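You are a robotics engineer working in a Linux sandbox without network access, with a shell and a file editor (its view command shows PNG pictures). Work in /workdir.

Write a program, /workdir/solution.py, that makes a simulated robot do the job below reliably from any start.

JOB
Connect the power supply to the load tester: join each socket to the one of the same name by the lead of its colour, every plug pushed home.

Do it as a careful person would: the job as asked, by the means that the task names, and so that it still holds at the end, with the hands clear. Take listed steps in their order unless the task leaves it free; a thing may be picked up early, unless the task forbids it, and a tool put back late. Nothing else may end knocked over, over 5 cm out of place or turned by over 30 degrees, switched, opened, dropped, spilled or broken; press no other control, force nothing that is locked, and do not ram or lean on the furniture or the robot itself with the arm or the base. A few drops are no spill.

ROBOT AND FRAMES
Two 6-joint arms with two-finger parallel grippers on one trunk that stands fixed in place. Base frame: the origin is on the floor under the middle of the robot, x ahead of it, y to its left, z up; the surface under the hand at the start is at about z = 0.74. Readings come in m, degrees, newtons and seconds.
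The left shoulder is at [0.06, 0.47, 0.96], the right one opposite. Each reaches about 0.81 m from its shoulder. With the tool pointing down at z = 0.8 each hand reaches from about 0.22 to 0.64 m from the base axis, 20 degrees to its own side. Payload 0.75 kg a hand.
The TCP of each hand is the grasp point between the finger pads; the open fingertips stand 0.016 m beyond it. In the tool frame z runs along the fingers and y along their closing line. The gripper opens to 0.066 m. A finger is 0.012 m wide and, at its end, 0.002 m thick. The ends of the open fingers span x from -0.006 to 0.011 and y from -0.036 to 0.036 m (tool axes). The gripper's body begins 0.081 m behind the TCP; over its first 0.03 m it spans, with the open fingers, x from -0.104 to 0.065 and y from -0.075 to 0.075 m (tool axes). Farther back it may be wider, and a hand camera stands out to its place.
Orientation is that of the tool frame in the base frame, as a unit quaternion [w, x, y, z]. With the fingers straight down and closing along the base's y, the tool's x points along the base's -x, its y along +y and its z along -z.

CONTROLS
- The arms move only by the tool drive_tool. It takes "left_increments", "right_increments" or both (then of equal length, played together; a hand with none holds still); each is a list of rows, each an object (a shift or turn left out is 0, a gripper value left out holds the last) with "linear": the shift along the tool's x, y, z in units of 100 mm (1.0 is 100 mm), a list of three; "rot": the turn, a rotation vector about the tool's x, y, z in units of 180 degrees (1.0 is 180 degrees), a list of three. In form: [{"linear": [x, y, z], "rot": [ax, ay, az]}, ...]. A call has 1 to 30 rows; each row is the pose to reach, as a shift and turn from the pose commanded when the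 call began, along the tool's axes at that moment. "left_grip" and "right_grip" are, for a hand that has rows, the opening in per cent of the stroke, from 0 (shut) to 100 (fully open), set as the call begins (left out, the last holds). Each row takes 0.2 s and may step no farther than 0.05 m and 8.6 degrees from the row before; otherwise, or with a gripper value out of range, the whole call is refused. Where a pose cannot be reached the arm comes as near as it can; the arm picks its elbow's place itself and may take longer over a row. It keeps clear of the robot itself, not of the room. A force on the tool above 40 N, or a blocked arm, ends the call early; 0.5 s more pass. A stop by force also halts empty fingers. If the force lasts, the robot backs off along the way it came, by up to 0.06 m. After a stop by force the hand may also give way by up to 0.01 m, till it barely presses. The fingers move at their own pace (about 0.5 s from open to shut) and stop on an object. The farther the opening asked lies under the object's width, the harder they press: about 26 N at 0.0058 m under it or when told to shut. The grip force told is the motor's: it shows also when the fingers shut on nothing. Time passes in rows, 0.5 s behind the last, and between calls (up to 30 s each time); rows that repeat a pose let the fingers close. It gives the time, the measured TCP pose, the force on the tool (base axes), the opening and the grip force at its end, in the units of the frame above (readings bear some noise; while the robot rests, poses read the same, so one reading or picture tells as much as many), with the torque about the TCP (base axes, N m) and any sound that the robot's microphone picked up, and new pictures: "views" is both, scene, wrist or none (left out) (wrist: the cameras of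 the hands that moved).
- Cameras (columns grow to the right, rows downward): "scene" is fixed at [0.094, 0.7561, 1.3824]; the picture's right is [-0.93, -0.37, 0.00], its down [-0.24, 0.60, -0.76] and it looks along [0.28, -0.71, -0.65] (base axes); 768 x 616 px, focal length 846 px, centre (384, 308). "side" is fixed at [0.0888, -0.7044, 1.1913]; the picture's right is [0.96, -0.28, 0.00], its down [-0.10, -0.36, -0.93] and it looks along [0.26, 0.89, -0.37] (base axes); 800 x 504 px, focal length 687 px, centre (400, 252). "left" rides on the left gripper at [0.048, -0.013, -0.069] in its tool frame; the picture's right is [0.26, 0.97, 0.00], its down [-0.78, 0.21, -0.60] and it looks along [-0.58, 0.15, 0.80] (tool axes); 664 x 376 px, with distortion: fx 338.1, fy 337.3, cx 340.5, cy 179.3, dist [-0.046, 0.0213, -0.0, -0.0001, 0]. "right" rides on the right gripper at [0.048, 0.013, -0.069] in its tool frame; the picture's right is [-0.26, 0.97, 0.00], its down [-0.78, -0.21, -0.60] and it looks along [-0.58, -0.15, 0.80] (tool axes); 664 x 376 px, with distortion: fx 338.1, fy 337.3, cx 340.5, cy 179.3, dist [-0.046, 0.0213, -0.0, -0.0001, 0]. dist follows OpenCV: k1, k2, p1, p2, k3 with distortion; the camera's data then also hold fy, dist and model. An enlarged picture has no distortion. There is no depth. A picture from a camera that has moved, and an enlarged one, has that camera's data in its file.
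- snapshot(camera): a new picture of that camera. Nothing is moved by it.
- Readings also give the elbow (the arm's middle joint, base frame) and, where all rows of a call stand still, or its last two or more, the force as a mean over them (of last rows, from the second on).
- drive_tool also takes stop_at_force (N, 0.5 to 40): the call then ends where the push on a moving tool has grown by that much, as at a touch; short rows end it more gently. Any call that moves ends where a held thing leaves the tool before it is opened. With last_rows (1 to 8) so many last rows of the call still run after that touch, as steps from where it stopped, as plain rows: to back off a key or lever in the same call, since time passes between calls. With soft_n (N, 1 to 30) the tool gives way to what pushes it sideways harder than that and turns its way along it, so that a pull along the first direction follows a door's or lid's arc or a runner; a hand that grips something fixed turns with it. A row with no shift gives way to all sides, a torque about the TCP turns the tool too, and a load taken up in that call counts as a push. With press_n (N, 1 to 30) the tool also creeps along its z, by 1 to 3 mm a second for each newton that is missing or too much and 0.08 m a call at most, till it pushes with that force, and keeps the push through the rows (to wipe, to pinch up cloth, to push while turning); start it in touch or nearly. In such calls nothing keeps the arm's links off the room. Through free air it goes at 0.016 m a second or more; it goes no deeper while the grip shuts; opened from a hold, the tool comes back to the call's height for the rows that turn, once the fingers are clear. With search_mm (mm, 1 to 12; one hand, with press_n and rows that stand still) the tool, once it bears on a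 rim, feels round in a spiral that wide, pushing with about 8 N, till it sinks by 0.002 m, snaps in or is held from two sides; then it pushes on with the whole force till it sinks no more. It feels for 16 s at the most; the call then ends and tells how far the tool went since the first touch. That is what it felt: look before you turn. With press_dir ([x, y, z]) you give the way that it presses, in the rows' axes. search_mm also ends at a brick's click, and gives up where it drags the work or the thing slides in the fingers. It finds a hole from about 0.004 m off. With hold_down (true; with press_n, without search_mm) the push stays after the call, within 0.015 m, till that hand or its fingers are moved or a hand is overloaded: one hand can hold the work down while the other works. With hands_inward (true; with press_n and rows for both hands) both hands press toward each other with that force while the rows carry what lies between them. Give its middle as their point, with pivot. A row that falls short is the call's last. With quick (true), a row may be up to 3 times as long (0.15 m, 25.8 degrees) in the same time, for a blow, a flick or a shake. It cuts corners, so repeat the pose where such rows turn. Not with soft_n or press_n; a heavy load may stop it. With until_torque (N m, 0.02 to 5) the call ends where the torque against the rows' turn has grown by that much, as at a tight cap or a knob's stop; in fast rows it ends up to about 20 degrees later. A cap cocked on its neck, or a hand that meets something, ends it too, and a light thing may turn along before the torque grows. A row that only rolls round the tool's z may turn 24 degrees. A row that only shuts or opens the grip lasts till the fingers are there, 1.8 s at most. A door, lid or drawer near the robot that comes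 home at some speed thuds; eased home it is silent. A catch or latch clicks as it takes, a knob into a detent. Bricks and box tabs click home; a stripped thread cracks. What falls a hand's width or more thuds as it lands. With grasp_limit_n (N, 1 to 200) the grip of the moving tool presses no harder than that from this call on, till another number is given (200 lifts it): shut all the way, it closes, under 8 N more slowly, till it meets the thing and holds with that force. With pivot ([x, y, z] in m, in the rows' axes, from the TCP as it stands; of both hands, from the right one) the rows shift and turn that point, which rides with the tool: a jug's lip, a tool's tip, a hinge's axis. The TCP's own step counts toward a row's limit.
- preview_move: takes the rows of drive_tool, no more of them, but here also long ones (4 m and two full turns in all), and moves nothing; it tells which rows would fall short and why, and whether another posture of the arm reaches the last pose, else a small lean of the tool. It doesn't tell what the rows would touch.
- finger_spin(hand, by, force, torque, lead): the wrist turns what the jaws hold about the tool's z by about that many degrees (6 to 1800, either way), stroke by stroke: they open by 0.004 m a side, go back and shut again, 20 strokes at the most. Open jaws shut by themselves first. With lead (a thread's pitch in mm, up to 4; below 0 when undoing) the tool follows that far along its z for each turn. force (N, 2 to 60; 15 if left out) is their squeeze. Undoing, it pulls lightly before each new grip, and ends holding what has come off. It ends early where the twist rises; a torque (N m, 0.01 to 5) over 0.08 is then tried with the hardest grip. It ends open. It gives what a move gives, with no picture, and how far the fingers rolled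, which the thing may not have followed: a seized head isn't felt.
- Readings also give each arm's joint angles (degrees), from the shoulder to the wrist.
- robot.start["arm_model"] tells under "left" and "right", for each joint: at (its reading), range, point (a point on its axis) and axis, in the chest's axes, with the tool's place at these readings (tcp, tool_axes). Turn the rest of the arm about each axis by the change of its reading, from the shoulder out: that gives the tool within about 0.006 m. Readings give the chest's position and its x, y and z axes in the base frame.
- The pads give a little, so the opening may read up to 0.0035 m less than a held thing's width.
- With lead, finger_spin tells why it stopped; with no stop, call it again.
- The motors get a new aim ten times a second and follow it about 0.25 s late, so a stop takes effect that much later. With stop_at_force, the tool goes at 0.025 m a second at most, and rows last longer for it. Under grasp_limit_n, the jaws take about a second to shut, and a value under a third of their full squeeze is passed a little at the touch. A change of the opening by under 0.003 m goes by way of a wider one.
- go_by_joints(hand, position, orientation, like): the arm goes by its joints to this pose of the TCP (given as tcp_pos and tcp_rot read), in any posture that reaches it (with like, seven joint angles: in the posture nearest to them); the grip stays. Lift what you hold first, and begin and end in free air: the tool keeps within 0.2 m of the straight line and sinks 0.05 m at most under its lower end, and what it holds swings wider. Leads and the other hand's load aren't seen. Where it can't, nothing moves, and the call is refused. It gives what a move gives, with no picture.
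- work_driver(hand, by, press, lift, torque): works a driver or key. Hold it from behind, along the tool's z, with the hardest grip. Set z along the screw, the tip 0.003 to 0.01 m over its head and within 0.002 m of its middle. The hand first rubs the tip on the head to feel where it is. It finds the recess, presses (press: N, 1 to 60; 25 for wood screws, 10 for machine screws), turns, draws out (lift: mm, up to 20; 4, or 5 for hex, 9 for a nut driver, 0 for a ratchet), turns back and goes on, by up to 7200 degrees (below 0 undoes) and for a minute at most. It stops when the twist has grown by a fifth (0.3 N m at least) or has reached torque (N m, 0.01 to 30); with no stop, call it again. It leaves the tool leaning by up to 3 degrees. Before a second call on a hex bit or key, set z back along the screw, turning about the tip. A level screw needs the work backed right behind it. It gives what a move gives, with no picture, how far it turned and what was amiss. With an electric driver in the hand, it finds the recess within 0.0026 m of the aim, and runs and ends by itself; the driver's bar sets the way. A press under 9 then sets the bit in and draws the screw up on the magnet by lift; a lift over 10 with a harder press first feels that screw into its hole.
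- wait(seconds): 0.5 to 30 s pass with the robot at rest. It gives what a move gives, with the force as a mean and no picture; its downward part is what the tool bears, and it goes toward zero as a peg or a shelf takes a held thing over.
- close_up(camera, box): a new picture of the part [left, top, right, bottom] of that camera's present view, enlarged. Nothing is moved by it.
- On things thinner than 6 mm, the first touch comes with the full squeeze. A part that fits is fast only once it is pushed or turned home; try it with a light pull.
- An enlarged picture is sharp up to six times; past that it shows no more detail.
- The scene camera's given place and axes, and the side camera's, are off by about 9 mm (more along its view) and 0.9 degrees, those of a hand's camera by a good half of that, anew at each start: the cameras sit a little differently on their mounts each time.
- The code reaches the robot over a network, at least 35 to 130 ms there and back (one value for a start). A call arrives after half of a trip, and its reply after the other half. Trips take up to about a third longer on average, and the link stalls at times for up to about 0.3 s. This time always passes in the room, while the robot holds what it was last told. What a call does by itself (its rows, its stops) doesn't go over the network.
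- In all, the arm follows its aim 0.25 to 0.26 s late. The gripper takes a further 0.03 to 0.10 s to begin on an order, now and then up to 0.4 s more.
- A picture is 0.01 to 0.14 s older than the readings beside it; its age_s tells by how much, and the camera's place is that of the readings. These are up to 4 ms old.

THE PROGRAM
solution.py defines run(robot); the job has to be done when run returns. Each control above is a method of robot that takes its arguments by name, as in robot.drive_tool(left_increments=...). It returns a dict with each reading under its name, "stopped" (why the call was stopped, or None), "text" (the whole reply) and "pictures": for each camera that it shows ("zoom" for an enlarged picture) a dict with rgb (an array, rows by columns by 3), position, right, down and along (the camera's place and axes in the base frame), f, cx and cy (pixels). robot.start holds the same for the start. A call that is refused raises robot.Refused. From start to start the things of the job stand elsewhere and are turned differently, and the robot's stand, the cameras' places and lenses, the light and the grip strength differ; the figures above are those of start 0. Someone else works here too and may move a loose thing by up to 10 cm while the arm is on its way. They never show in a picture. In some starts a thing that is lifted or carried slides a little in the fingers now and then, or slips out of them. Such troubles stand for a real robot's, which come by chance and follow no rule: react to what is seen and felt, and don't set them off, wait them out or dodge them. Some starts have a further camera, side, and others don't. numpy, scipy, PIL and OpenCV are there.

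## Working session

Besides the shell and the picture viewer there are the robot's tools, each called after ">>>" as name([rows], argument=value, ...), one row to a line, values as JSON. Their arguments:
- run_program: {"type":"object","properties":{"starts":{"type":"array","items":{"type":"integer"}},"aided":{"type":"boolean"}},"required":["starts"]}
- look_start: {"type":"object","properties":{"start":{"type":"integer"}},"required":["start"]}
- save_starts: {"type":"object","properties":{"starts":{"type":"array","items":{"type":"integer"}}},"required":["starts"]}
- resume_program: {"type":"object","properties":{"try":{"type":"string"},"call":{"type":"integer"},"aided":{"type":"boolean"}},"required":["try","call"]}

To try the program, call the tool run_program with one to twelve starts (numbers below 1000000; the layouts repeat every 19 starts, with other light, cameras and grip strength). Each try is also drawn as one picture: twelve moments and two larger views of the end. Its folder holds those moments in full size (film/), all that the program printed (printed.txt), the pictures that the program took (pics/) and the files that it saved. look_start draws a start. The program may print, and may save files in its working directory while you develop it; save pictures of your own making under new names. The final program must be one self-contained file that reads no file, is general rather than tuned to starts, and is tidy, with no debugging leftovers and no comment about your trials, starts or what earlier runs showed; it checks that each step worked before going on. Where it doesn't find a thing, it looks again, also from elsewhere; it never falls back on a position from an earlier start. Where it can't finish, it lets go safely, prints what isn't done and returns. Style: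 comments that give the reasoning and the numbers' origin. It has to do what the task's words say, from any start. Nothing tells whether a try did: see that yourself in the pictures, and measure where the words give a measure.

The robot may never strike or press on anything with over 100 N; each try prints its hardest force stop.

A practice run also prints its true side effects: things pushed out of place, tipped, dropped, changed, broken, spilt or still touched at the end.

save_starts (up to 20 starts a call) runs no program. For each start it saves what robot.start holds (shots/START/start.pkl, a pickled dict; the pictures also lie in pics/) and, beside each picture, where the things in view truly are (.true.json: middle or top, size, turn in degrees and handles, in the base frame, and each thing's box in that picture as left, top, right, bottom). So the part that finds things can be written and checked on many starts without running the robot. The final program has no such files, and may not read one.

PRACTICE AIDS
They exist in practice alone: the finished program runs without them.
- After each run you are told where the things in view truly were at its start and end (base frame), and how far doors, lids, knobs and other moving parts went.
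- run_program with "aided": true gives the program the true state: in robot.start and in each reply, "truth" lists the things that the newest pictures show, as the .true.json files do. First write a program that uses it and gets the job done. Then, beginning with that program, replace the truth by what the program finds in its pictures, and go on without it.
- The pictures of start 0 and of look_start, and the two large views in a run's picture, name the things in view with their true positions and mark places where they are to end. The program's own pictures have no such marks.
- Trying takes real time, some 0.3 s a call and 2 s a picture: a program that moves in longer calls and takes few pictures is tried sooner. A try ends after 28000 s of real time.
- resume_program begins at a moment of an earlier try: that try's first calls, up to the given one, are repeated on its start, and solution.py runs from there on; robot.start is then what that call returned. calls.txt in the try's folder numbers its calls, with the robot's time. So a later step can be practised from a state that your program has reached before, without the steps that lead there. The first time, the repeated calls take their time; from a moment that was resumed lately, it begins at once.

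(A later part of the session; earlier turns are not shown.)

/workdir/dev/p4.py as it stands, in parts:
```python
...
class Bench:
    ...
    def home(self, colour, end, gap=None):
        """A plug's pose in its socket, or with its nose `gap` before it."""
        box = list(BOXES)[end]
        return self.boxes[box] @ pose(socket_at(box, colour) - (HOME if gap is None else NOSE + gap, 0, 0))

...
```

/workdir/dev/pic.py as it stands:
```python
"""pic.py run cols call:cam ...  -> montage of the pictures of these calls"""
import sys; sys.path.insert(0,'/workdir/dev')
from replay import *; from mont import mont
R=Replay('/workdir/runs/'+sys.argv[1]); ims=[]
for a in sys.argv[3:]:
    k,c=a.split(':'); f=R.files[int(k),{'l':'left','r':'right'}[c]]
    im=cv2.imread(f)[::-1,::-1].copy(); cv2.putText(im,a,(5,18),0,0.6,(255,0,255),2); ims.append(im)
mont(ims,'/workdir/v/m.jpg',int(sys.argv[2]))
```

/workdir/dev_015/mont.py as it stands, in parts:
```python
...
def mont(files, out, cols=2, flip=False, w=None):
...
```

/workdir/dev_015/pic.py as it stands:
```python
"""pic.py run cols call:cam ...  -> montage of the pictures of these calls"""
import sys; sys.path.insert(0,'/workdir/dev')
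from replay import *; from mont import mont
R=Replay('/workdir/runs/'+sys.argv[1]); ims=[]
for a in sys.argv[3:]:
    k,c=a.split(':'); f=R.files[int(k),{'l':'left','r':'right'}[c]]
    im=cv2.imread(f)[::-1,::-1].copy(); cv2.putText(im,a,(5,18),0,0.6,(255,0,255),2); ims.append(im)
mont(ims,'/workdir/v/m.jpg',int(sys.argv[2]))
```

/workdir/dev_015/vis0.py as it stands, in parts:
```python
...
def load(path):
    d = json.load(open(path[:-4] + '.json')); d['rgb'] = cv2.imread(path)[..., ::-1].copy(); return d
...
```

```bash
cd /workdir; cat > dev/tr.py <<'EOF'
"""tr.py run colour: the true poses of that colour's plugs, whenever they changed"""
import pickle,sys,numpy as np
C=pickle.load(open(f'/workdir/runs/{sys.argv[1]}/calls.pkl','rb')); last={}
lo,hi=(int(sys.argv[3]),int(sys.argv[4])) if len(sys.argv)>3 else (0,9999)
for k,c in enumerate(C):
    if not isinstance(c[2],dict) or not lo<=k<=hi: continue
    out=[]
    for t in c[2].get('truth') or []:
        if sys.argv[2] in t['name'] and 'plug' in t['name']:
            v=(*np.round(np.array(t['middle'])*1000).astype(int).tolist(), int(t.get('turn',t.get('turn_deg',0))))
            key=v[1]>100
            if last.get(key)!=v: out.append(v); last[key]=v
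    if out: print(k,*out,end='; ')
print()
EOF
python3 - <<'EOF'
import pickle
C=pickle.load(open('/workdir/runs/016_start0/calls.pkl','rb'))
print([t for t in C[0][2]['truth'] if 'red' in t['name']])
EOF
grep -E "^(try|push|HOME)" runs/016_start0/log.txt | head -16; grep GAPS runs/016*/log.txt
```

```text
[{'name': 'red test lead', 'centre': [0.341, 0.032, 0.746], 'corners': [[0.316, 0.231, 0.749], [0.354, -0.167, 0.746], [0.354, -0.167, 0.746], [0.316, 0.231, 0.749]], 'top_z': 0.749}, {'name': 'red block plug', 'centre': [0.312, 0.251, 0.747], 'size': [0.026, 0.013, 0.044], 'yaw': 11.0, 'tilt': 86, 'foot_top_z': [0.739, 0.755]}, {'name': 'red block plug', 'centre': [0.354, -0.188, 0.746], 'size': [0.026, 0.013, 0.044], 'yaw': -178.0, 'tilt': 90, 'foot_top_z': [0.74, 0.753]}]
try red 0 0.4 2.0 [-2.1  0.1  1.4]
push [7 0 0] [-0.6  0.4  1.6] [-8.3 -0.9 -1.6] False
push [9. 0. 0.] [ 1.8 -0.4  1.5] [-8.9 -0.5 -0.5] False
push [11.  0.  0.] [ 4.9 -0.5  1.3] [-9.9 -0.7 -0.1] False
push [13.  0.  0.] [ 7.3 -0.5  0.9] [-16.3   2.4   6. ] True
push [16  0  0] [ 7.5 -0.6  0.8] [-20.2   2.3   5.3] True
push [0 0 0] [ 7.2 -0.2  0.9] [-3.1  1.4  6.8] True
HOME red 0 left 0.4 2.0 [ 7.2 -0.2  0.9]
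try red 1 -0.4 2.0 [-2.  -0.4  1.5]
push [7 0 0] [ 0.4 -0.7  1.6] [-9.  -1.   0.6] False
push [9. 0. 0.] [ 2.5 -0.1  1.8] [-8.4 -0.4  0.1] False
push [11.  0.  0.] [ 3.9 -0.5  1.7] [-14.4  -3.8   2.4] False
push [13.  0.  0.] [ 8.1 -0.   1.9] [-16.5  -3.2   3.5] True
push [16  0  0] [ 8.2 -0.2  1.9] [-18.5  -1.1   3. ] True
push [0 0 0] [8.1 0.1 1.8] [-2.6 -2.9  1.4] True
HOME red 1 right -0.4 2.0 [8.1 0.1 1.8]
runs/016_start0/log.txt:GAPS {'b0': 0.7, 'b1': 0.9, 'g0': 1.5, 'g1': 0.5, 'o0': 0.7, 'o1': 0.2, 'r0': 2.0, 'y0': 0.9, 'y1': 0.8}
runs/016_start10/log.txt:GAPS {}
runs/016_start10/log.txt:GAPS {'b0': 0.9, 'b1': 0.7, 'g0': 2.2, 'g1': 0.7, 'o0': 0.1, 'o1': 1.2, 'r0': 2.7, 'r1': 1.3, 'y0': 1.4, 'y1': 1.2}
runs/016_start3/log.txt:GAPS {}
runs/016_start3/log.txt:GAPS {'b0': 0.6, 'b1': 1.0, 'g0': 1.0, 'g1': 0.8, 'o0': 0.4, 'o1': 1.9, 'r0': 1.0, 'r1': 1.4, 'y0': 1.1, 'y1': 1.5}
runs/016_start7/log.txt:GAPS {'b0': 1.4, 'b1': 1.4, 'g0': 1.2, 'g1': 0.2, 'o0': 0.6, 'o1': 1.5, 'r0': 1.2, 'r1': 1.1, 'y0': 1.2, 'y1': 1.2}
```

```bash
cd /workdir; sed -i "s/t\['middle'\]/t['centre']/; s/int(t.get('turn',t.get('turn_deg',0)))/int(t['yaw']), t['tilt']/" dev/tr.py; python3 dev/tr.py 016_start0 red 55 999; echo; python3 dev/tr.py 016_start10 red 55 999; ls runs/016_start0/film
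```

```text
55 (449, 194, 766, -91, 90) (431, -128, 765, -90, 90); 56 (452, 194, 766, -91, 90); 57 (455, 193, 766, -91, 90); 58 (457, 193, 766, -90, 90); 63 (433, -130, 769, -90, 90); 64 (441, -128, 769, -90, 90); 65 (444, -127, 769, -90, 90); 66 (447, -128, 768, -90, 89); 67 (450, -128, 768, -89, 89); 68 (452, -128, 768, -89, 90); 69 (453, -127, 768, -89, 89); 70 (457, -127, 768, -89, 90); 71 (457, -127, 768, -90, 90); 72 (457, -127, 768, -90, 89); 73 (457, -127, 768, -90, 90); 165 (457, 193, 767, -90, 87) (456, -127, 771, -91, 82); 166 (457, 193, 766, -89, 89) (456, -125, 769, -95, 88); 167 (457, 193, 766, -88, 90) (456, -125, 768, -96, 90); 214 (456, -125, 767, -95, 94); 217 (456, -125, 767, -96, 94); 218 (455, -126, 765, -95, 98); 219 (455, -126, 765, -94, 98); 220 (455, -126, 765, -94, 99); 221 (455, -125, 766, -95, 97); 222 (455, -124, 768, -98, 90); 223 (455, -124, 770, -98, 85); 224 (457, 192, 766, -88, 90) (455, -124, 769, -99, 86); 225 (455, -124, 769, -99, 87); 226 (455, -124, 769, -100, 88); 227 (455, -124, 768, -100, 89); 228 (455, -124, 768, -101, 90); 233 (455, -124, 768, -101, 91); 242 (455, -124, 768, -100, 91); 289 (455, -124, 768, -101, 91); 333 (455, -124, 768, -100, 91); 335 (455, -124, 767, -100, 91); 336 (456, 191, 766, -85, 90) (455, -123, 768, -101, 91); 337 (456, 191, 766, -84, 89) (455, -123, 768, -102, 90); 341 (456, 191, 766, -84, 90); 343 (455, -123, 768, -102, 91); 

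55 (456, 144, 765, -92, 92) (429, -179, 767, -90, 89); 56 (457, 143, 765, -90, 92); 57 (457, 143, 766, -88, 92); 59 (434, -179, 768, -90, 89); 60 (442, -177, 768, -90, 89); 61 (445, -176, 767, -90, 89); 62 (448, -178, 768, -90, 89); 63 (450, -177, 768, -89, 89); 64 (457, 143, 766, -88, 91) (452, -177, 768, -90, 89); 65 (455, -177, 768, -89, 89); 66 (457, -177, 768, -90, 89); 69 (457, -177, 768, -90, 90); 121 (457, -177, 769, -90, 87); 122 (456, 143, 767, -88, 86) (456, -176, 770, -91, 83); 123 (456, 142, 766, -86, 89) (456, -176, 769, -94, 87); 124 (456, -175, 769, -94, 87); 125 (456, -175, 769, -94, 88); 126 (456, -175, 769, -95, 88); 127 (456, 142, 766, -86, 90) (456, -175, 768, -95, 89); 135 (456, -175, 768, -95, 90); 282 (456, -175, 768, -96, 90); 
00_0s.png
01_26s.png
02_85s.png
03_110s.png
04_154s.png
05_191s.png
06_270s.png
07_351s.png
08_465s.png
09_578s.png
10_728s.png
11_898s.png
```

View /workdir/runs/016_start0/film.png

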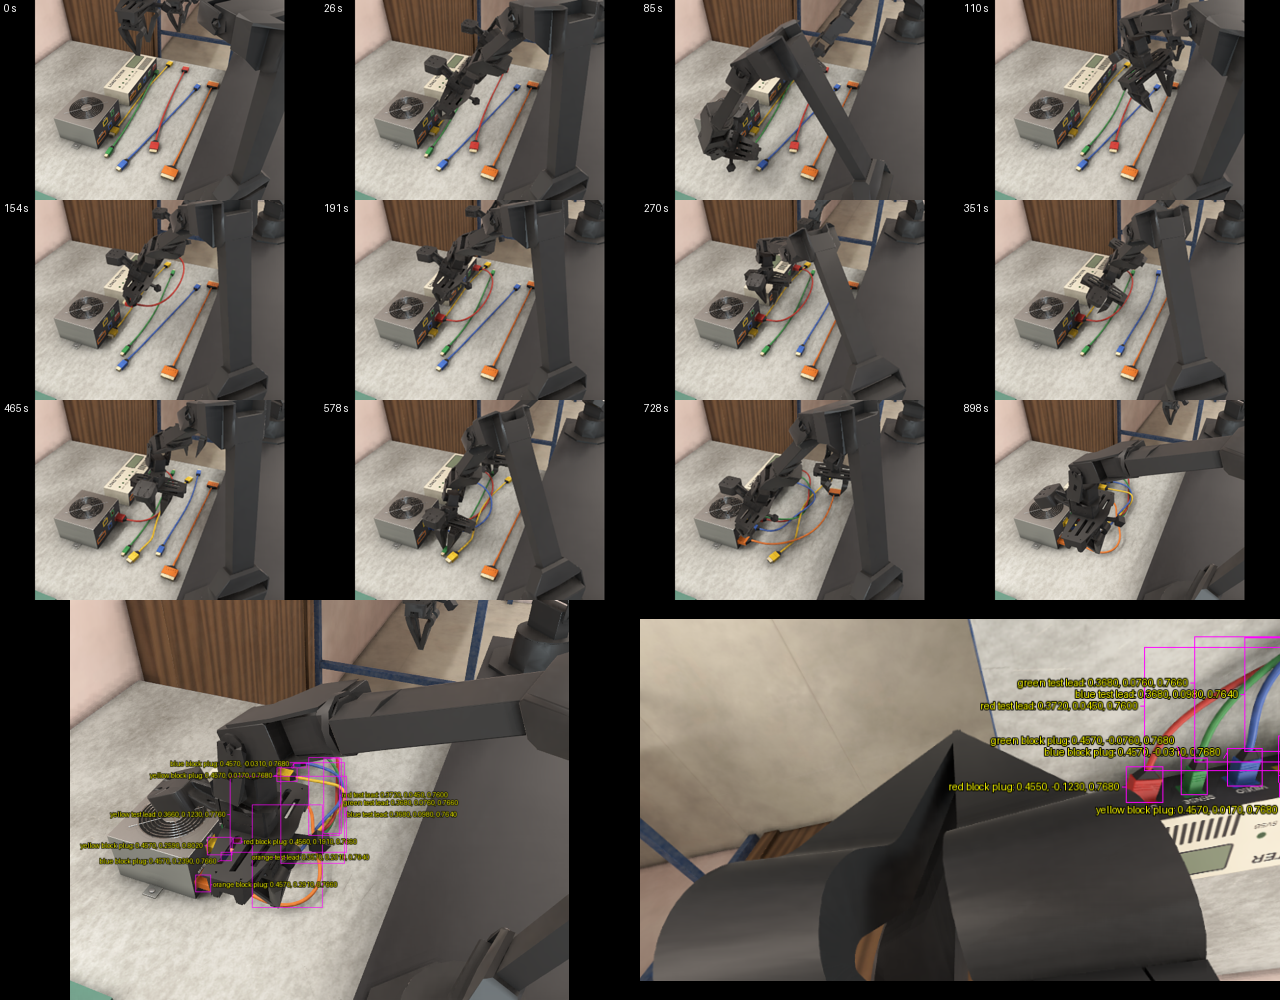

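```bash
cd /workdir; cat > dev/dist.py <<'EOF'
"""dist.py runs: when plugs that are home were turned, with the log line before"""
import pickle,sys,re,numpy as np
for run in sys.argv[1:]:
    C=pickle.load(open(f'/workdir/runs/{run}/calls.pkl','rb')); L=open(f'/workdir/runs/{run}/log.txt').read().split('\n')
    ctx={}; plan=tag=''; n=0; home={}
    for l in L:
        m=re.match(r'#(\d+)',l)
        if m: k=int(m[1]); n+=1; ctx[k]=f'{plan}/{tag}+{n}'
        elif l.startswith('PLAN'): plan=l.split()[1]; tag='plan'; n=0
        elif l.startswith(('shut','refit','HOME','try','SETBACK','socket','RESEAT')):
            tag=l.split()[0]; n=0
            if tag=='HOME': home[l.split()[1],int(l.split()[2])]=k
    st={}; out={}
    for k,c in enumerate(C):
        if not isinstance(c[2],dict): continue
        for t in c[2].get('truth') or []:
            if 'plug' not in t['name']: continue
            col=t['name'].split()[0]; x,y,z=t['centre']
            for end in (0,1):
                if k<home.get((col,end),1e9): continue
                if (col,end) not in st:
                    mates=[u for u in c[2]['truth'] if u['name']==t['name']]
                    off={'orange':(46.7,98.8),'blue':(-6,-6.4),'red':(-52.6,-103.5),'yellow':(14.3,42.2),'green':(-30.3,-52.9)}[col][end]
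                    if x>0.45 and z>0.76 and (round((y*1000-off-(45 if end==0 else 25.5))/50,1)%1 in (0,0.1,0.9)) and (len(mates)<2 or t is (max if end==0 else min)(mates,key=lambda u:u['centre'][1])) and abs(x*1000%50-7)<1.5: st[col,end]=[y,t['yaw'],x]
                    continue
                s=st[col,end]
                if abs(y-s[0])<0.012 and z>0.755 and abs(t['yaw']-s[1])>=2 and abs(t['yaw']+90)<25:
                    out.setdefault(col[0]+str(end),[]).append(f"{k}:{ctx[k]}={t['yaw']+90:.0f}"); s[1]=t['yaw']
    print(run); [print('  ',p,*v) for p,v in out.items()]
EOF
python3 dev/dist.py 016_start0 016_start3 016_start7 016_start10 016_start1 015_start9 015_start1
```

```text
016_start0
   r1 166:y>/shut+3=-5 222:g/shut+1=-8 226:g/shut+5=-10 337:y/shut+4=-12
   r0 167:y>/shut+4=2 336:y/shut+3=5
   g1 282:o/socket+1=-2 337:y/shut+4=-4
   g0 338:y/shut+5=2
016_start3
   g1 306:o/shut+4=-1
016_start7
   b0 195:y/shut+3=3
   b1 195:y/shut+3=-2
   r0 269:r/socket+2=1
   g1 314:g/HOME+1=24
016_start10
   r0 57:r/HOME+1=2 123:g/shut+3=4
   r1 123:g/shut+3=-4 282:y/shut+2=-6
   g0 145:g/try+5=1
   b0 260:o+/socket+2=2
   o0 306:y/shut+1=2
016_start1
015_start9
   b0 102:y>/shut+5=2 123:r/try+1=0 246:y/shut+3=4 247:y/shut+4=6
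   r0 129:r/HOME+1=2 157:g/shut+5=4
   r1 155:g/shut+3=-4
   b1 246:y/shut+3=-3
   o0 247:y/shut+4=-1
015_start1
```

```bash
cd /workdir; grep -E "^(#(2[5-9]|3[0-3]) |SETBACK|TAKE|PLAN)" runs/016_start4/log.txt | cut -c1-300 | head -16; python3 - <<'EOF'
import pickle
C=pickle.load(open('runs/016_start4/calls.pkl','rb'))
for k in range(28,34): print(k, C[k][0], C[k][2]['right_joint angles'], C[k][2]['right_tcp_pos'])
EOF
echo ---- 1; grep -E "^(SETBACK|TAKE|PLAN|LEAD orange|refit|shut)|^#.*(stopped|reach)" runs/016_start1/log.txt | cut -c1-250 | sed 's/array//g' | sed -n '8,62p'
```

```text
PLAN y> 5.38 ['y>', 'r', 'b>', 'g>', 'b', 'g', 'o', 'y'] [295.  212.8]
TAKE ('left', 0.0, 'plug', array([2., 0., 2.]), array([ -0.,   0., -24.])) ('right', 0.73, 'cable', array([36. ,  0. ,  6.5]), array([-0., 24., -6.]))
#25 t=84.4 drive
#26 t=85.8 drive
#27 t=89.4 drive
#28 t=91.3 drive
#29 t=94.4 drive
#30 t=95.7 drive
#31 t=96.5 drive right hand out of reach, approached as far as the arm can: row 1 (row 1: the arm would meet the robot's body; short by 0.02 m and 2.0 degrees)
SETBACK right hand out of reach, approached as far as the arm can
#32 t=97.5 drive right hand out of reach, approached as far as the arm can: row 1 (row 1: the arm would meet the robot's body; short by 0.026 m and 0.0 degrees)
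SETBACK right hand out of reach, approached as far as the arm can
#33 t=98.4 drive right hand out of reach, approached as far as the arm can: row 1 (row 1: the arm would meet the robot's body; short by 0.026 m and 0.0 degrees)
SETBACK right hand out of reach, approached as far as the arm can
SETBACK right hand out of reach, approached as far as the arm can
SETBACK right hand out of reach, approached as far as the arm can
28 drive_tool [64.7, 24.2, 0.0, 124.6, -47.7, 34.5, 172.4] [0.2862, -0.1865, 0.7724]
29 drive_tool [64.8, 26.2, 0.0, 124.6, -50.1, 33.0, 172.6] [0.2853, -0.1864, 0.7602]
30 drive_tool [64.6, 26.2, 0.0, 124.5, -50.5, 32.9, 172.8] [0.2874, -0.1856, 0.7609]
31 drive_tool [64.6, 26.2, 0.0, 124.5, -50.0, 33.0, 172.3] [0.2867, -0.1862, 0.7611]
32 drive_tool [64.6, 26.2, 0.0, 124.6, -50.0, 33.0, 172.3] [0.2867, -0.1863, 0.7611]
33 drive_tool [64.7, 26.1, 0.0, 124.7, -49.7, 33.1, 172.1] [0.2857, -0.1875, 0.7611]
---- 1
shut left 20.3 [-0.8  0.6  1.   0.  -0.1 -0.2]
shut right 20.0 [ 0.1 -0.2 -0.7  0.1  0.3 -0.1]
LEAD orange [True, True] [271.3 261.2 746.9  92.8   0.   -0.1] [ 295.1 -181.2  746.6  -88.    -0.8   -0.2]
PLAN g> 3.48 ['g>', 'r', 'b', 'g', 'o', 'y'] [295.  209.8]
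TAKE ('left', 1.14, 'cable', ([136. ,   0. ,   6.5]), ([180.,  35.,  -6.])) ('right', 0.69, 'cable', ([56. ,  0. ,  6.5]), ([-0., 24., -6.]))
refit cable left 25 6.922108 [ 0.   0.3  0.   0.   0.  -0.1]
refit cable right 25 5.1515117 [ 0.  -0.9  0.   0.   0.  -0.6]
refit cable left 25 6.9171796 [ 0.   0.2  0.   0.   0.  -0. ]
refit cable right 23 4.2692037 [ 0.  -0.   0.   0.   0.  -0.2]
#41 t=129.6 drive stopped: stopped in row 3 (left hand): the held thing left the tool; the commanded pose is now the measured one
SETBACK stopped in row 3 (left hand): the held thing left the tool; the commanded pose is now the measured one
LEAD orange [True, True] [271.1 261.4 746.8  92.6   0.3   0.1] [ 295.1 -181.2  746.7  -88.2   -0.9   -0.2]
PLAN g> 3.0 ['g>', 'r', 'b', 'g', 'o', 'y'] [295.  209.8]
TAKE ('left', 0.11, 'plug', ([2., 0., 2.]), ([ -0.,  -6., -12.])) ('right', 0.73, 'cable', ([36. ,  0. ,  6.5]), ([-0., 24., -6.]))
refit left 2 [ 1.  -0.5 -0.1  0.1 -2.1  3.4]
refit cable right 21 5.2702217 [ 0.  -1.2  0.   0.   0.  -0.7]
refit left 2 [-0.6 -0.1  0.6 -0.4 -0.2  0.1]
refit cable right 21 4.4207153 [ 0.  -0.2  0.   0.   0.  -0.3]
shut left 12.0 [-1.3 -0.6  2.3  5.8  0.2  1.2]
shut right 5.1 [ 3.8 -0.7 -2.7 -0.5 -0.3 -0.5]
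#59 t=181.5 drive right hand out of reach, approached as far as the arm can: row 8 (row 8: the arm would meet the robot's body; short by 0.003 m and 1.0 degrees)
SETBACK right hand out of reach, approached as far as the arm can
#63 t=188.8 drive stopped: stopped in row 11 (right hand): the force on the tool passed its limit at 40 N (the readings are from after the stop); the commanded pose is now the measured one stops so far: 1, the hardest at 40 N
#66 t=194.6 drive stopped: stopped in row 1 (right hand): the force on the tool passed its limit at 45 N (the readings are from after the stop); the commanded pose is now the measured one stops so far: 2, the hardest at 45 N
LEAD orange [True, True] [270.4 270.2 746.9  91.4   0.2   0.1] [ 298.6 -171.5  746.7  -88.2   -1.    -0.2]
PLAN r 1.45 ['r', 'b', 'o', 'y', 'g'] None
TAKE ('left', 0.0, 'plug', ([2., 0., 2.]), ([ -0.,   0., -24.])) ('right', 0.0, 'plug', ([2., 0., 2.]), ([ -0.,   0., -24.]))
refit left 2 [-1.7 -1.   0.9  0.8  0.6 -0.7]
refit right 2 [-2.1 -0.1 -0.4 -1.1  1.2 -0.8]
refit left 2 [ 0.4 -0.2  0.  -0.1 -0.2  0.1]
refit right 2 [ 0.3 -0.1 -0.7 -0.1 -0.4 -0.5]
shut left 24.8 [ 0.1  0.7 -0.2 -0.1  0.   0.2]
shut right 25.4 [-0.2 -0.4  1.4 -0.3  0.1 -0.2]
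LEAD orange [True, True] [270.3 270.2 747.1  91.4  -0.2  -0.1] [ 299.4 -171.5  746.7  -88.6   -0.8   -0.2]
PLAN b 0.97 ['b', 'o', 'y', 'g'] None
TAKE ('left', 0.0, 'plug', ([2., 0., 2.]), ([ -0.,   0., -24.])) ('right', 0.0, 'plug', ([2., 0., 2.]), ([ -0.,   0., -24.]))
refit left 2 [-0.  -0.4  0.6  1.9 -0.5  2.8]
refit right 2 [-1.2 -0.8 -0.9 -1.6  0.2 -1.1]
refit left 2 [ 0.2 -0.1  0.   0.3  0.   0.2]
refit right 2 [-0.2  0.4  0.2  0.5  0.   0.1]
shut left 16.2 [ 0.1  0.8 -0.3  0.1  0.   0.1]
shut right 16.3 [-0.7 -1.   1.  -0.  -0.   0. ]
LEAD orange [True, True] [270.3 270.2 746.8  91.3   0.1   0.3] [ 299.2 -171.5  746.6  -88.9   -0.9   -0.2]
PLAN o 1.14 ['o', 'y', 'g'] None
TAKE ('left', 0.0, 'plug', ([2., 0., 2.]), ([ -0.,   0., -24.])) ('right', 0.22, 'cable', ([36. ,  0. ,  6.5]), ([ -0.,   0., -22.]))
refit left 2 [ 0.6 -0.6 -1.  -0.2 -0.4  0.1]
refit cable right 21 5.0524874 [0.  7.8 0.  0.  0.  6.1]
refit left 2 [-0.4 -0.3  0.1  0.  -0.1  0.1]
refit cable right 21 4.7977867 [-0.  -0.9  0.   0.   0.  -3.6]
shut left 40.4 [ 0.4  0.6  0.   0.2 -0.1 -0.3]
shut right 4.9 [-0.3  0.9 -0.8  0.   0.2 -0. ]
LEAD orange [True, True] [517.9 241.9 766.   -0.2   0.    0. ] [370.9 -93.3 748.8 -76.9  -2.6  -1.4]
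PLAN o+ 0.0 [] None
TAKE ('left', 0.4, 'plug', ([ 2. ,  0. , -1.6]), ([ -0.,   0., -24.]))
refit left 1 [-0.9  0.6 -1.5  1.8  1.8  1.6]
```

```bash
cd /workdir; grep -E "^(TAKE|LEAD orange)" runs/016_start1/log.txt | cut -c1-250 | sed 's/array//g; s/\[517.*0. \] //; s/  */ /g' | sed -n '13,44p'; python3 - <<'EOF'
import pickle,glob,cv2,sys
sys.path.insert(0,'dev'); from mont import mont
C=pickle.load(open('runs/016_start1/calls.pkl','rb'))
for k in range(57,72): print(k, C[k][0][:5], C[k][2]['right_tcp_pos'], C[k][2]['right_force'], C[k][2]['right_width'], C[k][2]['left_tcp_pos'], C[k][2]['left_force'])
fs=sorted(glob.glob('runs/016_start1/chart_*.jpg'))
mont([cv2.imread(f) for f in fs[2:11]],'v/m.jpg',3)
EOF
```

```text
LEAD orange [True, True] [370.9 -93.3 748.8 -76.9 -2.6 -1.4]
TAKE ('left', 0.4, 'plug', ([ 2. , 0. , -1.6]), ([ -0., 0., -24.]))
LEAD orange [True, True] [325.7 -85.3 746.7 -84.6 0.7 0.1]
TAKE ('left', 0.4, 'plug', ([ 2. , 0. , -1.6]), ([ -0., 0., -24.]))
LEAD orange [True, True] [281.6 -69.7 746.8 -93.5 2. -0.7]
TAKE ('left', 0.4, 'plug', ([ 2. , 0. , -1.6]), ([ -0., 0., -24.]))
LEAD orange [True, True] [337.7 -95.2 746.6 -83.4 -0.3 -0.2]
TAKE ('left', 0.87, 'cable', ([36. , 0. , 6.5]), ([ -0., 0., -22.]))
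LEAD orange [True, False] [299.9 -79.2 746.5 -90.2 0. 0. ]
TAKE ('left', 2.48, 'cable', ([96. , 0. , 6.5]), ([ -0., 0., -22.]))
LEAD orange [True, False] [302.4 -78.4 746.5 -89.2 0. 0. ]
TAKE ('left', 2.65, 'cable', ([36. , 0. , 6.5]), ([ -0., 0., -22.]))
LEAD orange [True, False] [ 367.7 -100.6 746.5 -79.2 0. 0. ]
TAKE ('left', 2.65, 'cable', ([36. , 0. , 6.5]), ([ -0., 0., -22.]))
LEAD orange [True, False] [301.1 -77.2 746.5 -91.2 0. 0. ]
TAKE ('left', 2.65, 'cable', ([36. , 0. , 6.5]), ([ -0., 0., -22.]))
LEAD orange [True, False] [368.9 -98.9 746.5 -77.2 0. 0. ]
TAKE ('left', 2.65, 'cable', ([36. , 0. , 6.5]), ([ -0., 0., -22.]))
LEAD orange [True, False] [324. -82.6 746.5 -84.2 0. 0. ]
TAKE ('left', 2.65, 'cable', ([36. , 0. , 6.5]), ([ -0., 0., -22.]))
LEAD orange [True, False] [280.3 -68. 746.5 -95.2 0. 0. ]
TAKE ('left', 2.65, 'cable', ([36. , 0. , 6.5]), ([ -0., 0., -22.]))
LEAD orange [True, False] [344.5 -93.4 746.5 -81.2 0. 0. ]
TAKE ('left', 2.65, 'cable', ([36. , 0. , 6.5]), ([ -0., 0., -22.]))
LEAD orange [True, False] [299.9 -75.8 746.5 -91.2 0. 0. ]
TAKE ('left', 2.65, 'cable', ([36. , 0. , 6.5]), ([ -0., 0., -22.]))
LEAD orange [True, False] [346.5 -91.6 746.5 -81.2 0. 0. ]
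TAKE ('left', 2.03, 'cable', ([96. , 0. , 6.5]), ([ -0., 0., -22.]))
57 drive [0.2839, -0.1972, 0.8231] [0.5, 1.5, -2.5] 0.0051 [0.2864, 0.2128, 0.8235] [1.6, -1.7, -1.4]
58 drive [0.2877, -0.2005, 0.7735] [0.6, 2.4, 4.7] 0.0051 [0.287, 0.2161, 0.7715] [-0.3, -0.2, 0.9]
59 drive [0.288, -0.2003, 0.772] [-0.9, -0.3, 13.0] 0.0051 [0.2872, 0.2164, 0.7639] [-0.1, -0.7, 0.9]
60 drive [0.288, -0.2003, 0.772] [0.5, 0.1, 14.1] 0.0051 [0.2868, 0.2177, 0.762] [-1.5, 0.5, 1.0]
61 drive [0.288, -0.2002, 0.772] [-0.9, -0.3, 14.2] 0.0052 [0.285, 0.2106, 0.801] [0.3, 0.7, -2.1]
62 drive [0.2915, -0.1983, 0.7715] [-6.8, -5.2, 26.0] 0.0051 [0.285, 0.2102, 0.8016] [-0.5, 0.1, -1.5]
63 drive [0.2958, -0.1958, 0.7722] [-0.7, 0.0, 7.5] 0.0051 [0.2857, 0.2096, 0.8022] [0.8, -0.9, 0.2]
64 drive [0.2965, -0.1982, 0.7727] [0.0, 1.2, -0.5] 0.0051 [0.2856, 0.2096, 0.8022] [2.0, 0.2, -0.2]
65 drive [0.2992, -0.1987, 0.7715] [-6.7, -5.0, 33.1] 0.0051 [0.2856, 0.2096, 0.8021] [0.4, -0.8, 0.7]
66 drive [0.3043, -0.1958, 0.7742] [0.4, -1.0, 6.5] 0.0187 [0.2855, 0.2095, 0.8021] [0.4, -0.7, 0.3]
67 drive [0.3042, -0.196, 0.7738] [-0.2, 1.6, 6.8] 0.015 [0.2855, 0.2095, 0.8021] [0.9, -0.2, 0.1]
68 drive [0.2939, -0.1987, 0.8189] [-0.1, 0.0, -3.4] 0.0156 [0.2855, 0.2095, 0.8021] [0.2, 0.0, -0.4]
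69 drive [0.2975, -0.205, 0.772] [-1.4, -0.4, 11.2] 0.0157 [0.2854, 0.2095, 0.8021] [0.1, 0.0, -0.3]
70 drive [0.3039, -0.1986, 0.7716] [-4.7, -7.8, 31.7] 0.0159 [0.2854, 0.2095, 0.8021] [-0.9, -0.3, 0.0]
71 drive [0.3069, -0.1973, 0.7718] [-4.4, -7.3, 30.3] 0.0241 [0.2854, 0.2095, 0.8021] [-0.4, -0.5, -0.3]
```

View /workdir/v/m.jpg

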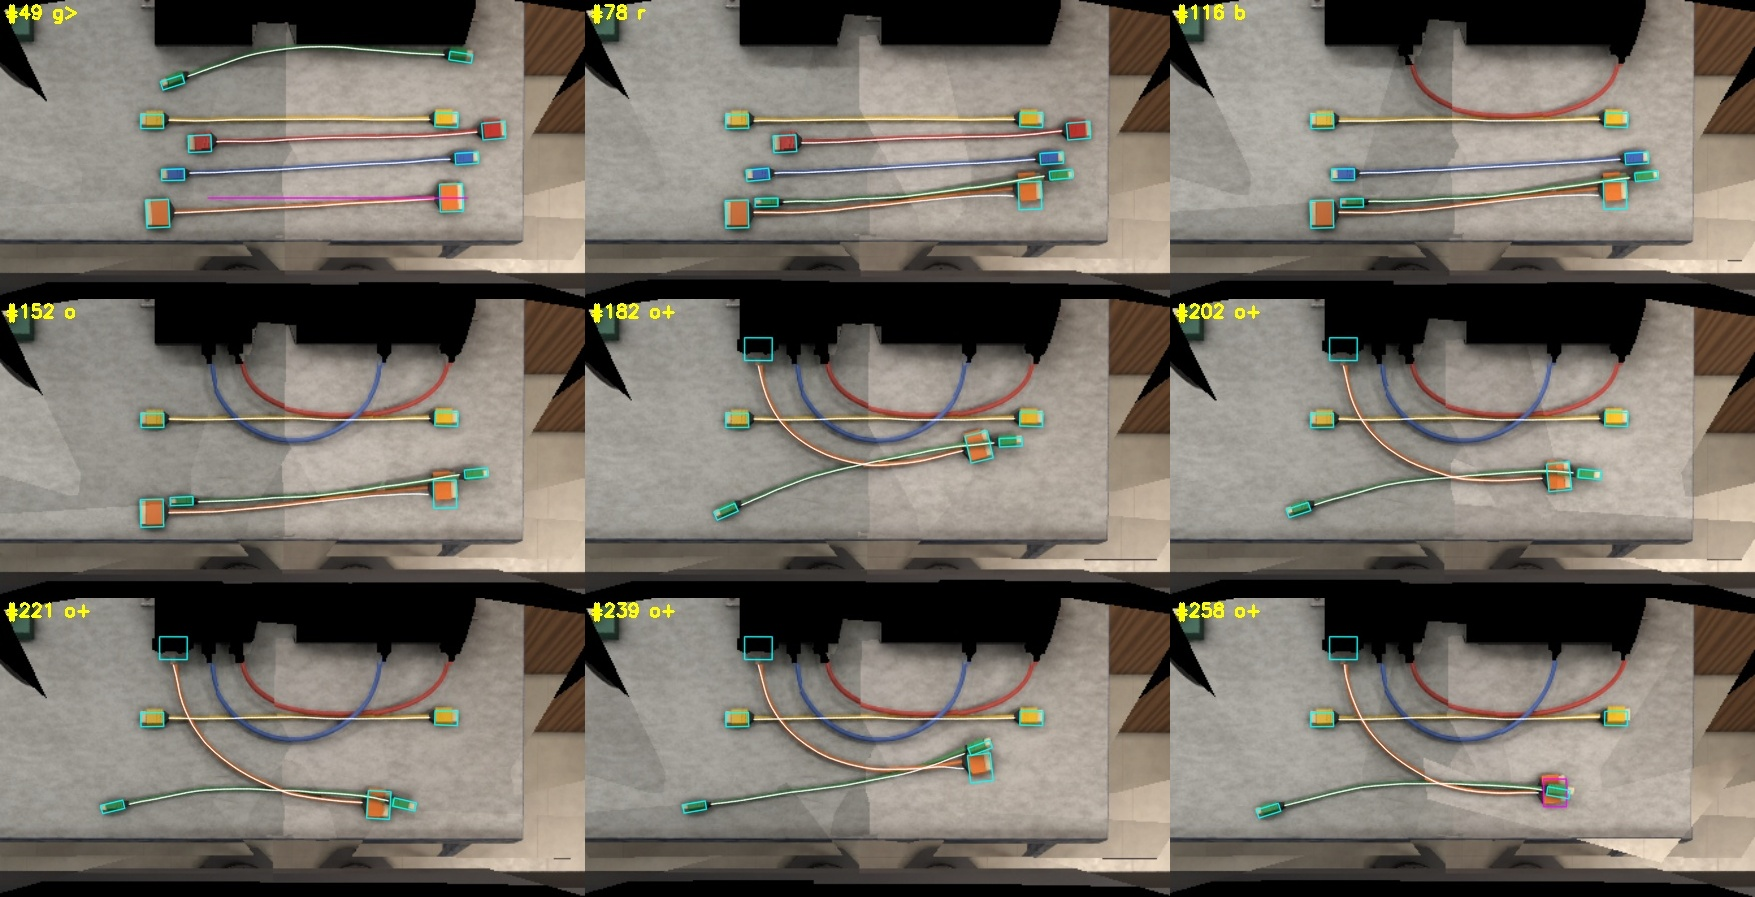

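```bash
cd /workdir; f() { awk -v a=$2 -v b=$3 '/^#/{k=substr($1,2)+0} k>=a&&k<=b' runs/$1/log.txt | grep -vE "^(  plug|LEAD|#[0-9]+ t=[0-9.None]+ (drive|snaps|go_by)( \[[^]]*\])?( taken: )?$)" | sed 's/array//g; s/  */ /g' | cut -c1-200; }; declare -f f > dev/f.sh; f 016_start0 95 154; python3 - <<'EOF'
import pickle,glob,cv2,sys
sys.path.insert(0,'dev'); from mont import mont
fs=sorted(glob.glob('runs/016_start0/chart_*.jpg'))
mont([cv2.imread(f) for f in fs[:9]],'v/m.jpg',3)
EOF
```

```text
PLAN y> 5.13 ['y>', 'b', 'o>', 'g', 'o', 'y'] [319. 320.2]
TAKE ('left', 0.69, 'cable', ([116. , 0. , 6.5]), ([-0., 0., -6.])) ('right', 0.15, 'plug', ([2., 0., 2.]), ([180., 0., -24.]))
refit cable left 25 6.421549 [ 0. -2.6 0. 0. 0. -3.2]
refit right 2 [-0.3 0.5 -1. 1.3 3.7 2.2]
refit cable left 25 6.3471 [ 0. -0. 0. 0. 0. 0.1]
refit right 1 [-0.7 -0.1 -0.9 -0.7 0.4 -0. ]
down left [ 0.5 -1.3 -8.3 0.4 0.5 -0. ] [464.3 127.1 748.2] [-6.9 5.4 12.2]
down right [ 0.4 -0.8 0.3 0. 0.2 0.4] [ 440. -195.9 743.3] [-3.5 -1. 1.7]
shut left 0.1 [-0.4 3.1 -6.5 0.3 -0.3 -0.1]
shut right 20.4 [-0.2 -1.5 0.2 0.1 0.3 0.3]
SETBACK the left hand has no proper hold on the yellow lead
PLAN y> 6.11 ['y>', 'b', 'o>', 'g', 'o', 'y'] [319. 320.2]
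TAKE ('left', 0.86, 'cable', ([116. , 0. , 6.5]), ([-0., 0., -6.])) ('right', 0.4, 'plug', ([2., 0., 2.]), ([180., 0., -24.]))
refit cable left 25 6.342002 [-0. -2.9 0. 0. 0. -2. ]
refit right 2 [-0. -0.3 -0.9 1.1 3.1 1.7]
refit cable left 25 6.336643 [ 0. -0. 0. 0. 0. -0.]
refit right 1 [-0.9 -0.4 -0.6 -0.1 0.3 0.2]
down left [-0.5 -0.2 -7.3 0.2 0. -0. ] [460.6 129.1 747.3] [-6.4 5.8 14.3]
down right [-0.7 0.8 0.2 -0.5 0. -0.1] [ 441. -194.2 744. ] [-1. -0.6 2.1]
shut left 0.0 [-0.5 2.4 -6. 0.3 -0.3 0. ]
shut right 20.5 [ 1.7 -1.3 -0.1 -0.1 -0.1 -0.2]
SETBACK the left hand has no proper hold on the yellow lead
PLAN y> 7.12 ['y>', 'b', 'o>', 'g', 'o', 'y'] [319. 355.2]
TAKE ('left', 0.73, 'cable', ([96. , 0. , 6.5]), ([ 0., -24., -6.])) ('right', 0.94, 'cable', ([116. , 0. , 6.5]), ([180., -24., -6.]))
refit cable left 25 6.7381268 [ 0. -3.2 0. 0. 0. -0.4]
refit cable right 25 7.568926 [ 0. -0.3 0. 0. 0. -1.3]
refit cable left 25 6.5 [ 0. -0.1 0. 0. 0. -1.7]
refit cable right 25 7.5115166 [ 0. -0.1 0. 0. 0. 0.1]
down left [-0.2 -0.7 -5.8 0.1 0. 0.1] [457.8 149.1 745.6] [-11. 9. 15.4]
down right [-2. -1.3 -4.6 0.2 -0.4 0. ] [456.3 -80.2 744.9] [-6.8 -7.5 11.3]
shut left 5.0 [ 1.5 0.6 -4.8 0.5 -0. 0.2]
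shut right 4.2 [ 2.6 -0.9 -3.5 -0.6 -0.6 0.2]
#131 t=360.0 drive stopped: stopped in row 4 (right hand): the held thing left the tool; the commanded pose is now the measured one
SETBACK stopped in row 4 (right hand): the held thing left the tool; the commanded pose is now the measured one
PLAN y> 7.75 ['y>', 'b', 'o>', 'g', 'o', 'y'] [319. 320.2]
TAKE ('left', 0.99, 'cable', ([136. , 0. , 6.5]), ([180., 24., -6.])) ('right', 0.99, 'cable', ([136. , 0. , 6.5]), ([180., -24., -6.]))
refit cable left 25 7.411891 [0. 0.8 0. 0. 0. 0.7]
refit cable right 25 7.3481636 [ 0. -0.1 0. 0. 0. -0.2]
refit cable left 25 7.2625384 [ 0. -0.5 0. 0. 0. -0.2]
refit cable right 25 7.2936587 [-0. -0.1 0. 0. 0. 0.1]
#147 t=405.8 drive stopped: stopped in row 5 (left hand): the arm was blocked (hand on the other arm); the commanded pose is now the measured one
SETBACK stopped in row 5 (left hand): the arm was blocked (hand on the other arm); the commanded pose is now the measured one
PLAN y> 8.52 ['y>', 'b', 'g', 'o>', 'o', 'y'] [319. 320.2]
TAKE ('left', 1.01, 'cable', ([96. , 0. , 6.5]), ([-0., 0., -6.])) ('right', 1.15, 'plug', ([2., 0., 2.]), ([180., 0., -24.]))
```

View /workdir/v/m.jpg

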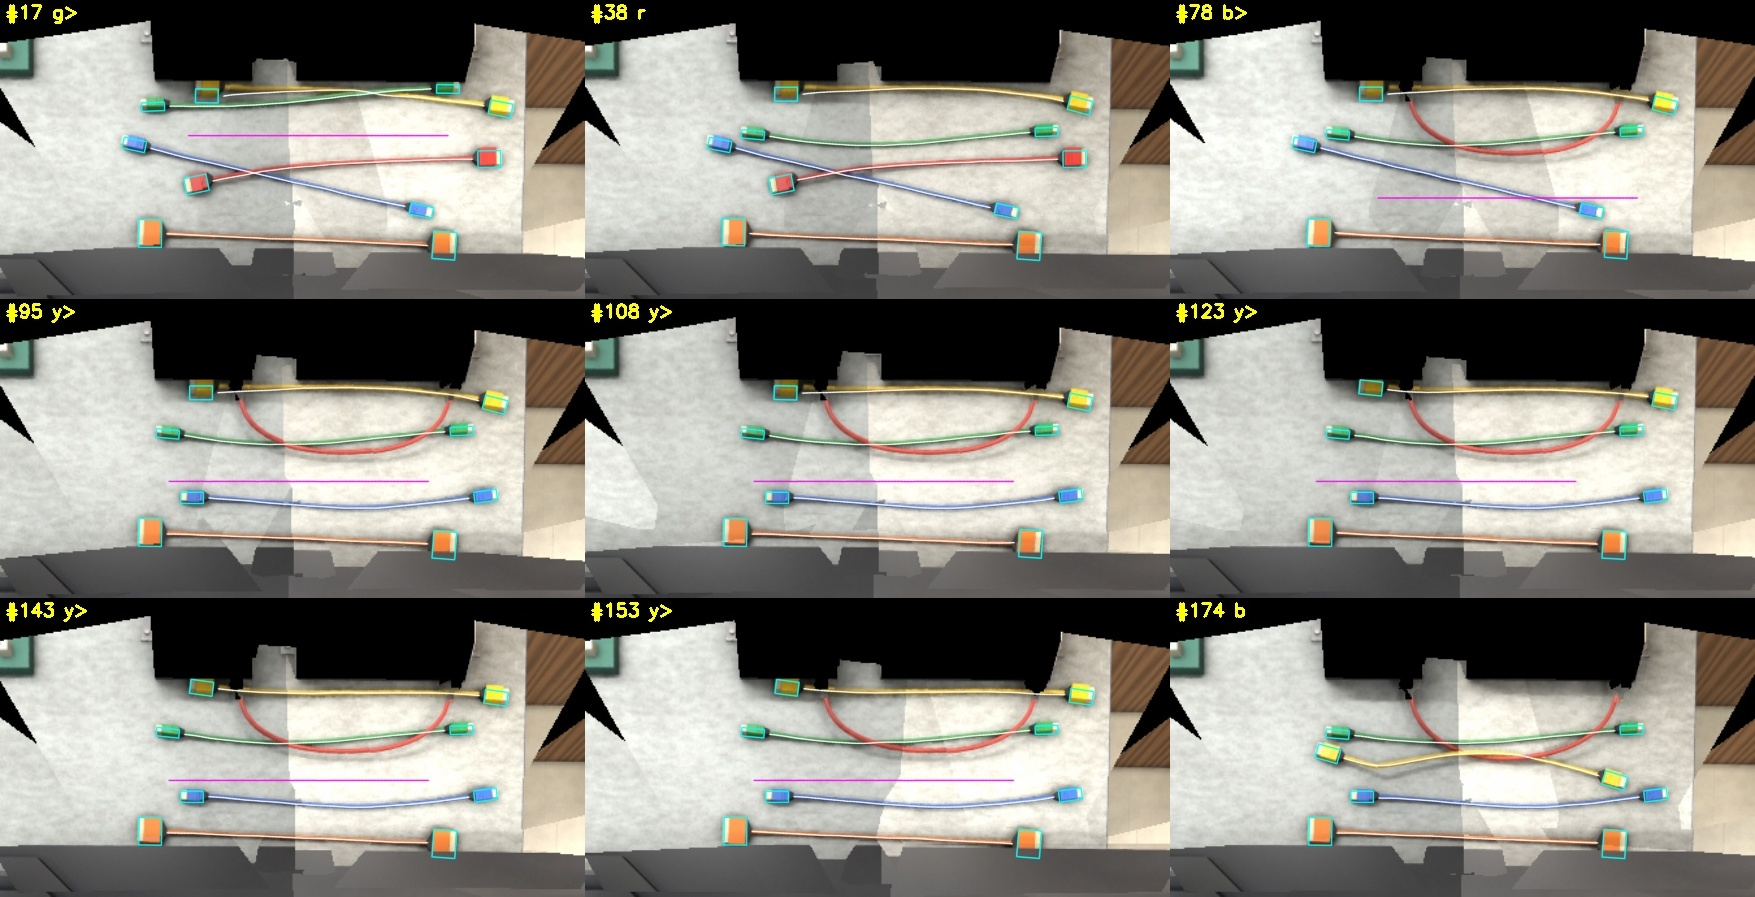

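```bash
cd /workdir; cat > dev/holds.py <<'EOF'
import re,sys,glob
for run in sys.argv[1:]:
    L=open(f'runs/{run}/log.txt').read().replace('array','').split('\n'); cur={}; k=0
    def flush(why):
        for h,v in cur.items():
            if v[0]=='cable' or why: print(run[2:],*v,why)
        cur.clear()
    for l in L:
        if l.startswith('#'): k=l.split()[0]
        if l.startswith('PLAN'): flush(''); plan=l.split()[1]
        if l.startswith('TAKE'):
            for m in re.finditer(r"\('(\w+)', ([\d.]+), '(\w+)', \(\[(.*?)\]\), \(\[(.*?)\]\)\)",l):
                cur[m[1]]=[m[3],k,plan,m[1][0],m[2],'st',m[4].split(',')[0].strip(),'yrl',*[int(float(x)) for x in m[5].split(',')]]
        if l.startswith('down') and l.split()[1] in cur:
            a=re.findall(r'\[(.*?)\]',l); cur[l.split()[1]]+=['tip',*[round(float(x)) for x in a[1].split()],'F',round(float(a[2].split()[2]))]
        if l.startswith('shut') and l.split()[1] in cur: cur[l.split()[1]]+=['w',l.split()[2]]
        if l.startswith('SETBACK'): flush('!'+k+l[8:60].replace('stopped in row',''))
    flush('')
EOF
python3 dev/holds.py 015_start9 015_start10 016_start0 016_start3 016_start4 016_start7 016_start10 | grep -v "no way"; python3 dev/pic.py 016_start0 2 99:l 100:l 146:l 146:r
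```

```text
5_start9 plug #16 b l 0.01 st 2. yrl 0 0 -18 tip 273 324 745 F 2 w 16.1 !#24 5 (left hand): the held thing left th
5_start9 plug #16 b r 0.01 st 2. yrl 0 0 -18 tip 293 -114 743 F -1 w 16.4 !#24 5 (left hand): the held thing left th
5_start9 cable #36 b> l 0.15 st 36. yrl 0 0 -22 tip 272 287 742 F 14 w 5.1 
5_start9 cable #36 b> r 0.2 st 36. yrl 0 0 -22 tip 290 -82 742 F 7 w 4.5 
5_start9 cable #92 y> r 0.42 st 76. yrl 180 0 -22 tip 391 -21 742 F 6 w 4.8 
5_start10 cable #17 o> l 0.56 st 36. yrl 0 24 -22 tip 220 149 746 F 16 w 4.9 
6_start0 cable #17 g> r 2.87 st 36. yrl 180 -35 -6 tip 464 -84 751 F 19 w 5.1 
6_start0 cable #95 y> l 0.69 st 116. yrl 0 0 -6 tip 464 127 748 F 12 w 0.1 !#102the left hand has no proper hold on the yellow lead
6_start0 plug #95 y> r 0.15 st 2. yrl 180 0 -24 tip 440 -196 743 F 2 w 20.4 !#102the left hand has no proper hold on the yellow lead
6_start0 cable #108 y> l 0.86 st 116. yrl 0 0 -6 tip 461 129 747 F 14 w 0.0 !#116the left hand has no proper hold on the yellow lead
6_start0 plug #108 y> r 0.4 st 2. yrl 180 0 -24 tip 441 -194 744 F 2 w 20.5 !#116the left hand has no proper hold on the yellow lead
6_start0 cable #123 y> l 0.73 st 96. yrl 0 -24 -6 tip 458 149 746 F 15 w 5.0 !#131 4 (right hand): the held thing left t
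6_start0 cable #123 y> r 0.94 st 116. yrl 180 -24 -6 tip 456 -80 745 F 11 w 4.2 !#131 4 (right hand): the held thing left t
6_start0 cable #143 y> l 0.99 st 136. yrl 180 24 -6 !#147 5 (left hand): the arm was blocked (h
6_start0 cable #143 y> r 0.99 st 136. yrl 180 -24 -6 !#147 5 (left hand): the arm was blocked (h
6_start0 cable #153 y> l 1.01 st 96. yrl 0 0 -6 tip 457 146 742 F 5 w 5.0 
6_start0 cable #252 o> r 0.43 st 36. yrl 0 -24 -22 tip 224 -83 744 F 9 w 5.3 
6_start3 cable #17 b> r 0.43 st 36. yrl 0 -24 -22 tip 209 -114 743 F 9 w 4.7 
6_start3 cable #35 y> r 0.69 st 36. yrl 180 -24 -6 tip 454 -145 742 F 3 w 5.2 
6_start3 cable #53 g> l 0.21 st 56. yrl 0 0 -22 tip 415 122 743 F 6 w 4.9 
6_start3 plug #73 r l 0.12 st 2. yrl 0 -6 -24 tip 462 333 746 F 1 w 25.0 !#160the red plug does not go in
6_start3 plug #73 r r 0.66 st 2. yrl 0 -6 -18 tip 341 -73 741 F 7 w 25.3 !#160the red plug does not go in
6_start3 cable #239 o> l 0.43 st 36. yrl 0 24 -22 tip 225 149 745 F 14 w 4.9 
6_start3 cable #239 o> r 0.4 st 36. yrl 0 -12 -6 tip 224 -215 741 F 1 w 4.9 
6_start4 plug #16 y> l 0.0 st 2. yrl 0 0 -24 tip 422 332 747 F 1 w 20.3 !#31right hand out of reach, approached as far as the ar
6_start4 cable #16 y> r 0.73 st 36. yrl 0 24 -6 tip 510 -55 744 F 6 w 5.1 !#31right hand out of reach, approached as far as the ar
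6_start7 cable #93 g> l 0.49 st 76. yrl 0 -12 -22 tip 496 231 745 F 12 w 4.7 
6_start10 cable #17 y> r 0.69 st 36. yrl 180 -24 -6 tip 446 -104 744 F 13 w 5.4 
6_start10 cable #151 o> l 0.43 st 36. yrl 0 24 -22 tip 222 150 746 F 18 w 5.1 
6_start10 plug #169 o l 0.0 st 2. yrl 0 0 -24 tip 284 213 743 F 1 w 41.1 !#180 10 (left hand): the held thing left t
6_start10 plug #169 o r 0.19 st 2. yrl 0 -6 -35 tip 282 -222 743 F 12 w 41.7 !#180 10 (left hand): the held thing left t
6_start10 plug #194 o l 0.0 st 2. yrl 0 0 -24 tip 283 307 743 F 11 w 41.0 !#228 5 (right hand): the arm was blocked; 
6_start10 plug #194 o r 0.19 st 2. yrl 0 -6 -35 tip 295 -126 744 F 10 w 41.5 !#228 5 (right hand): the arm was blocked; 
6_start10 plug #271 y l 0.0 st 2. yrl 0 0 -24 tip 358 273 746 F 0 w 20.5 !#282 5 (left hand): the held thing left th
6_start10 plug #271 y r 0.11 st 2. yrl 0 0 -24 tip 352 -160 742 F 1 w 20.4 !#282 5 (left hand): the held thing left thTraceback (most recent call last):
  File "/workdir/dev/pic.py", line 6, in <module>
    k,c=a.split(':'); f=R.files[int(k),{'l':'left','r':'right'}[c]]
                        ~~~~~~~^^^^^^^^^^^^^^^^^^^^^^^^^^^^^^^^^^^^
KeyError: (99, 'left')
```

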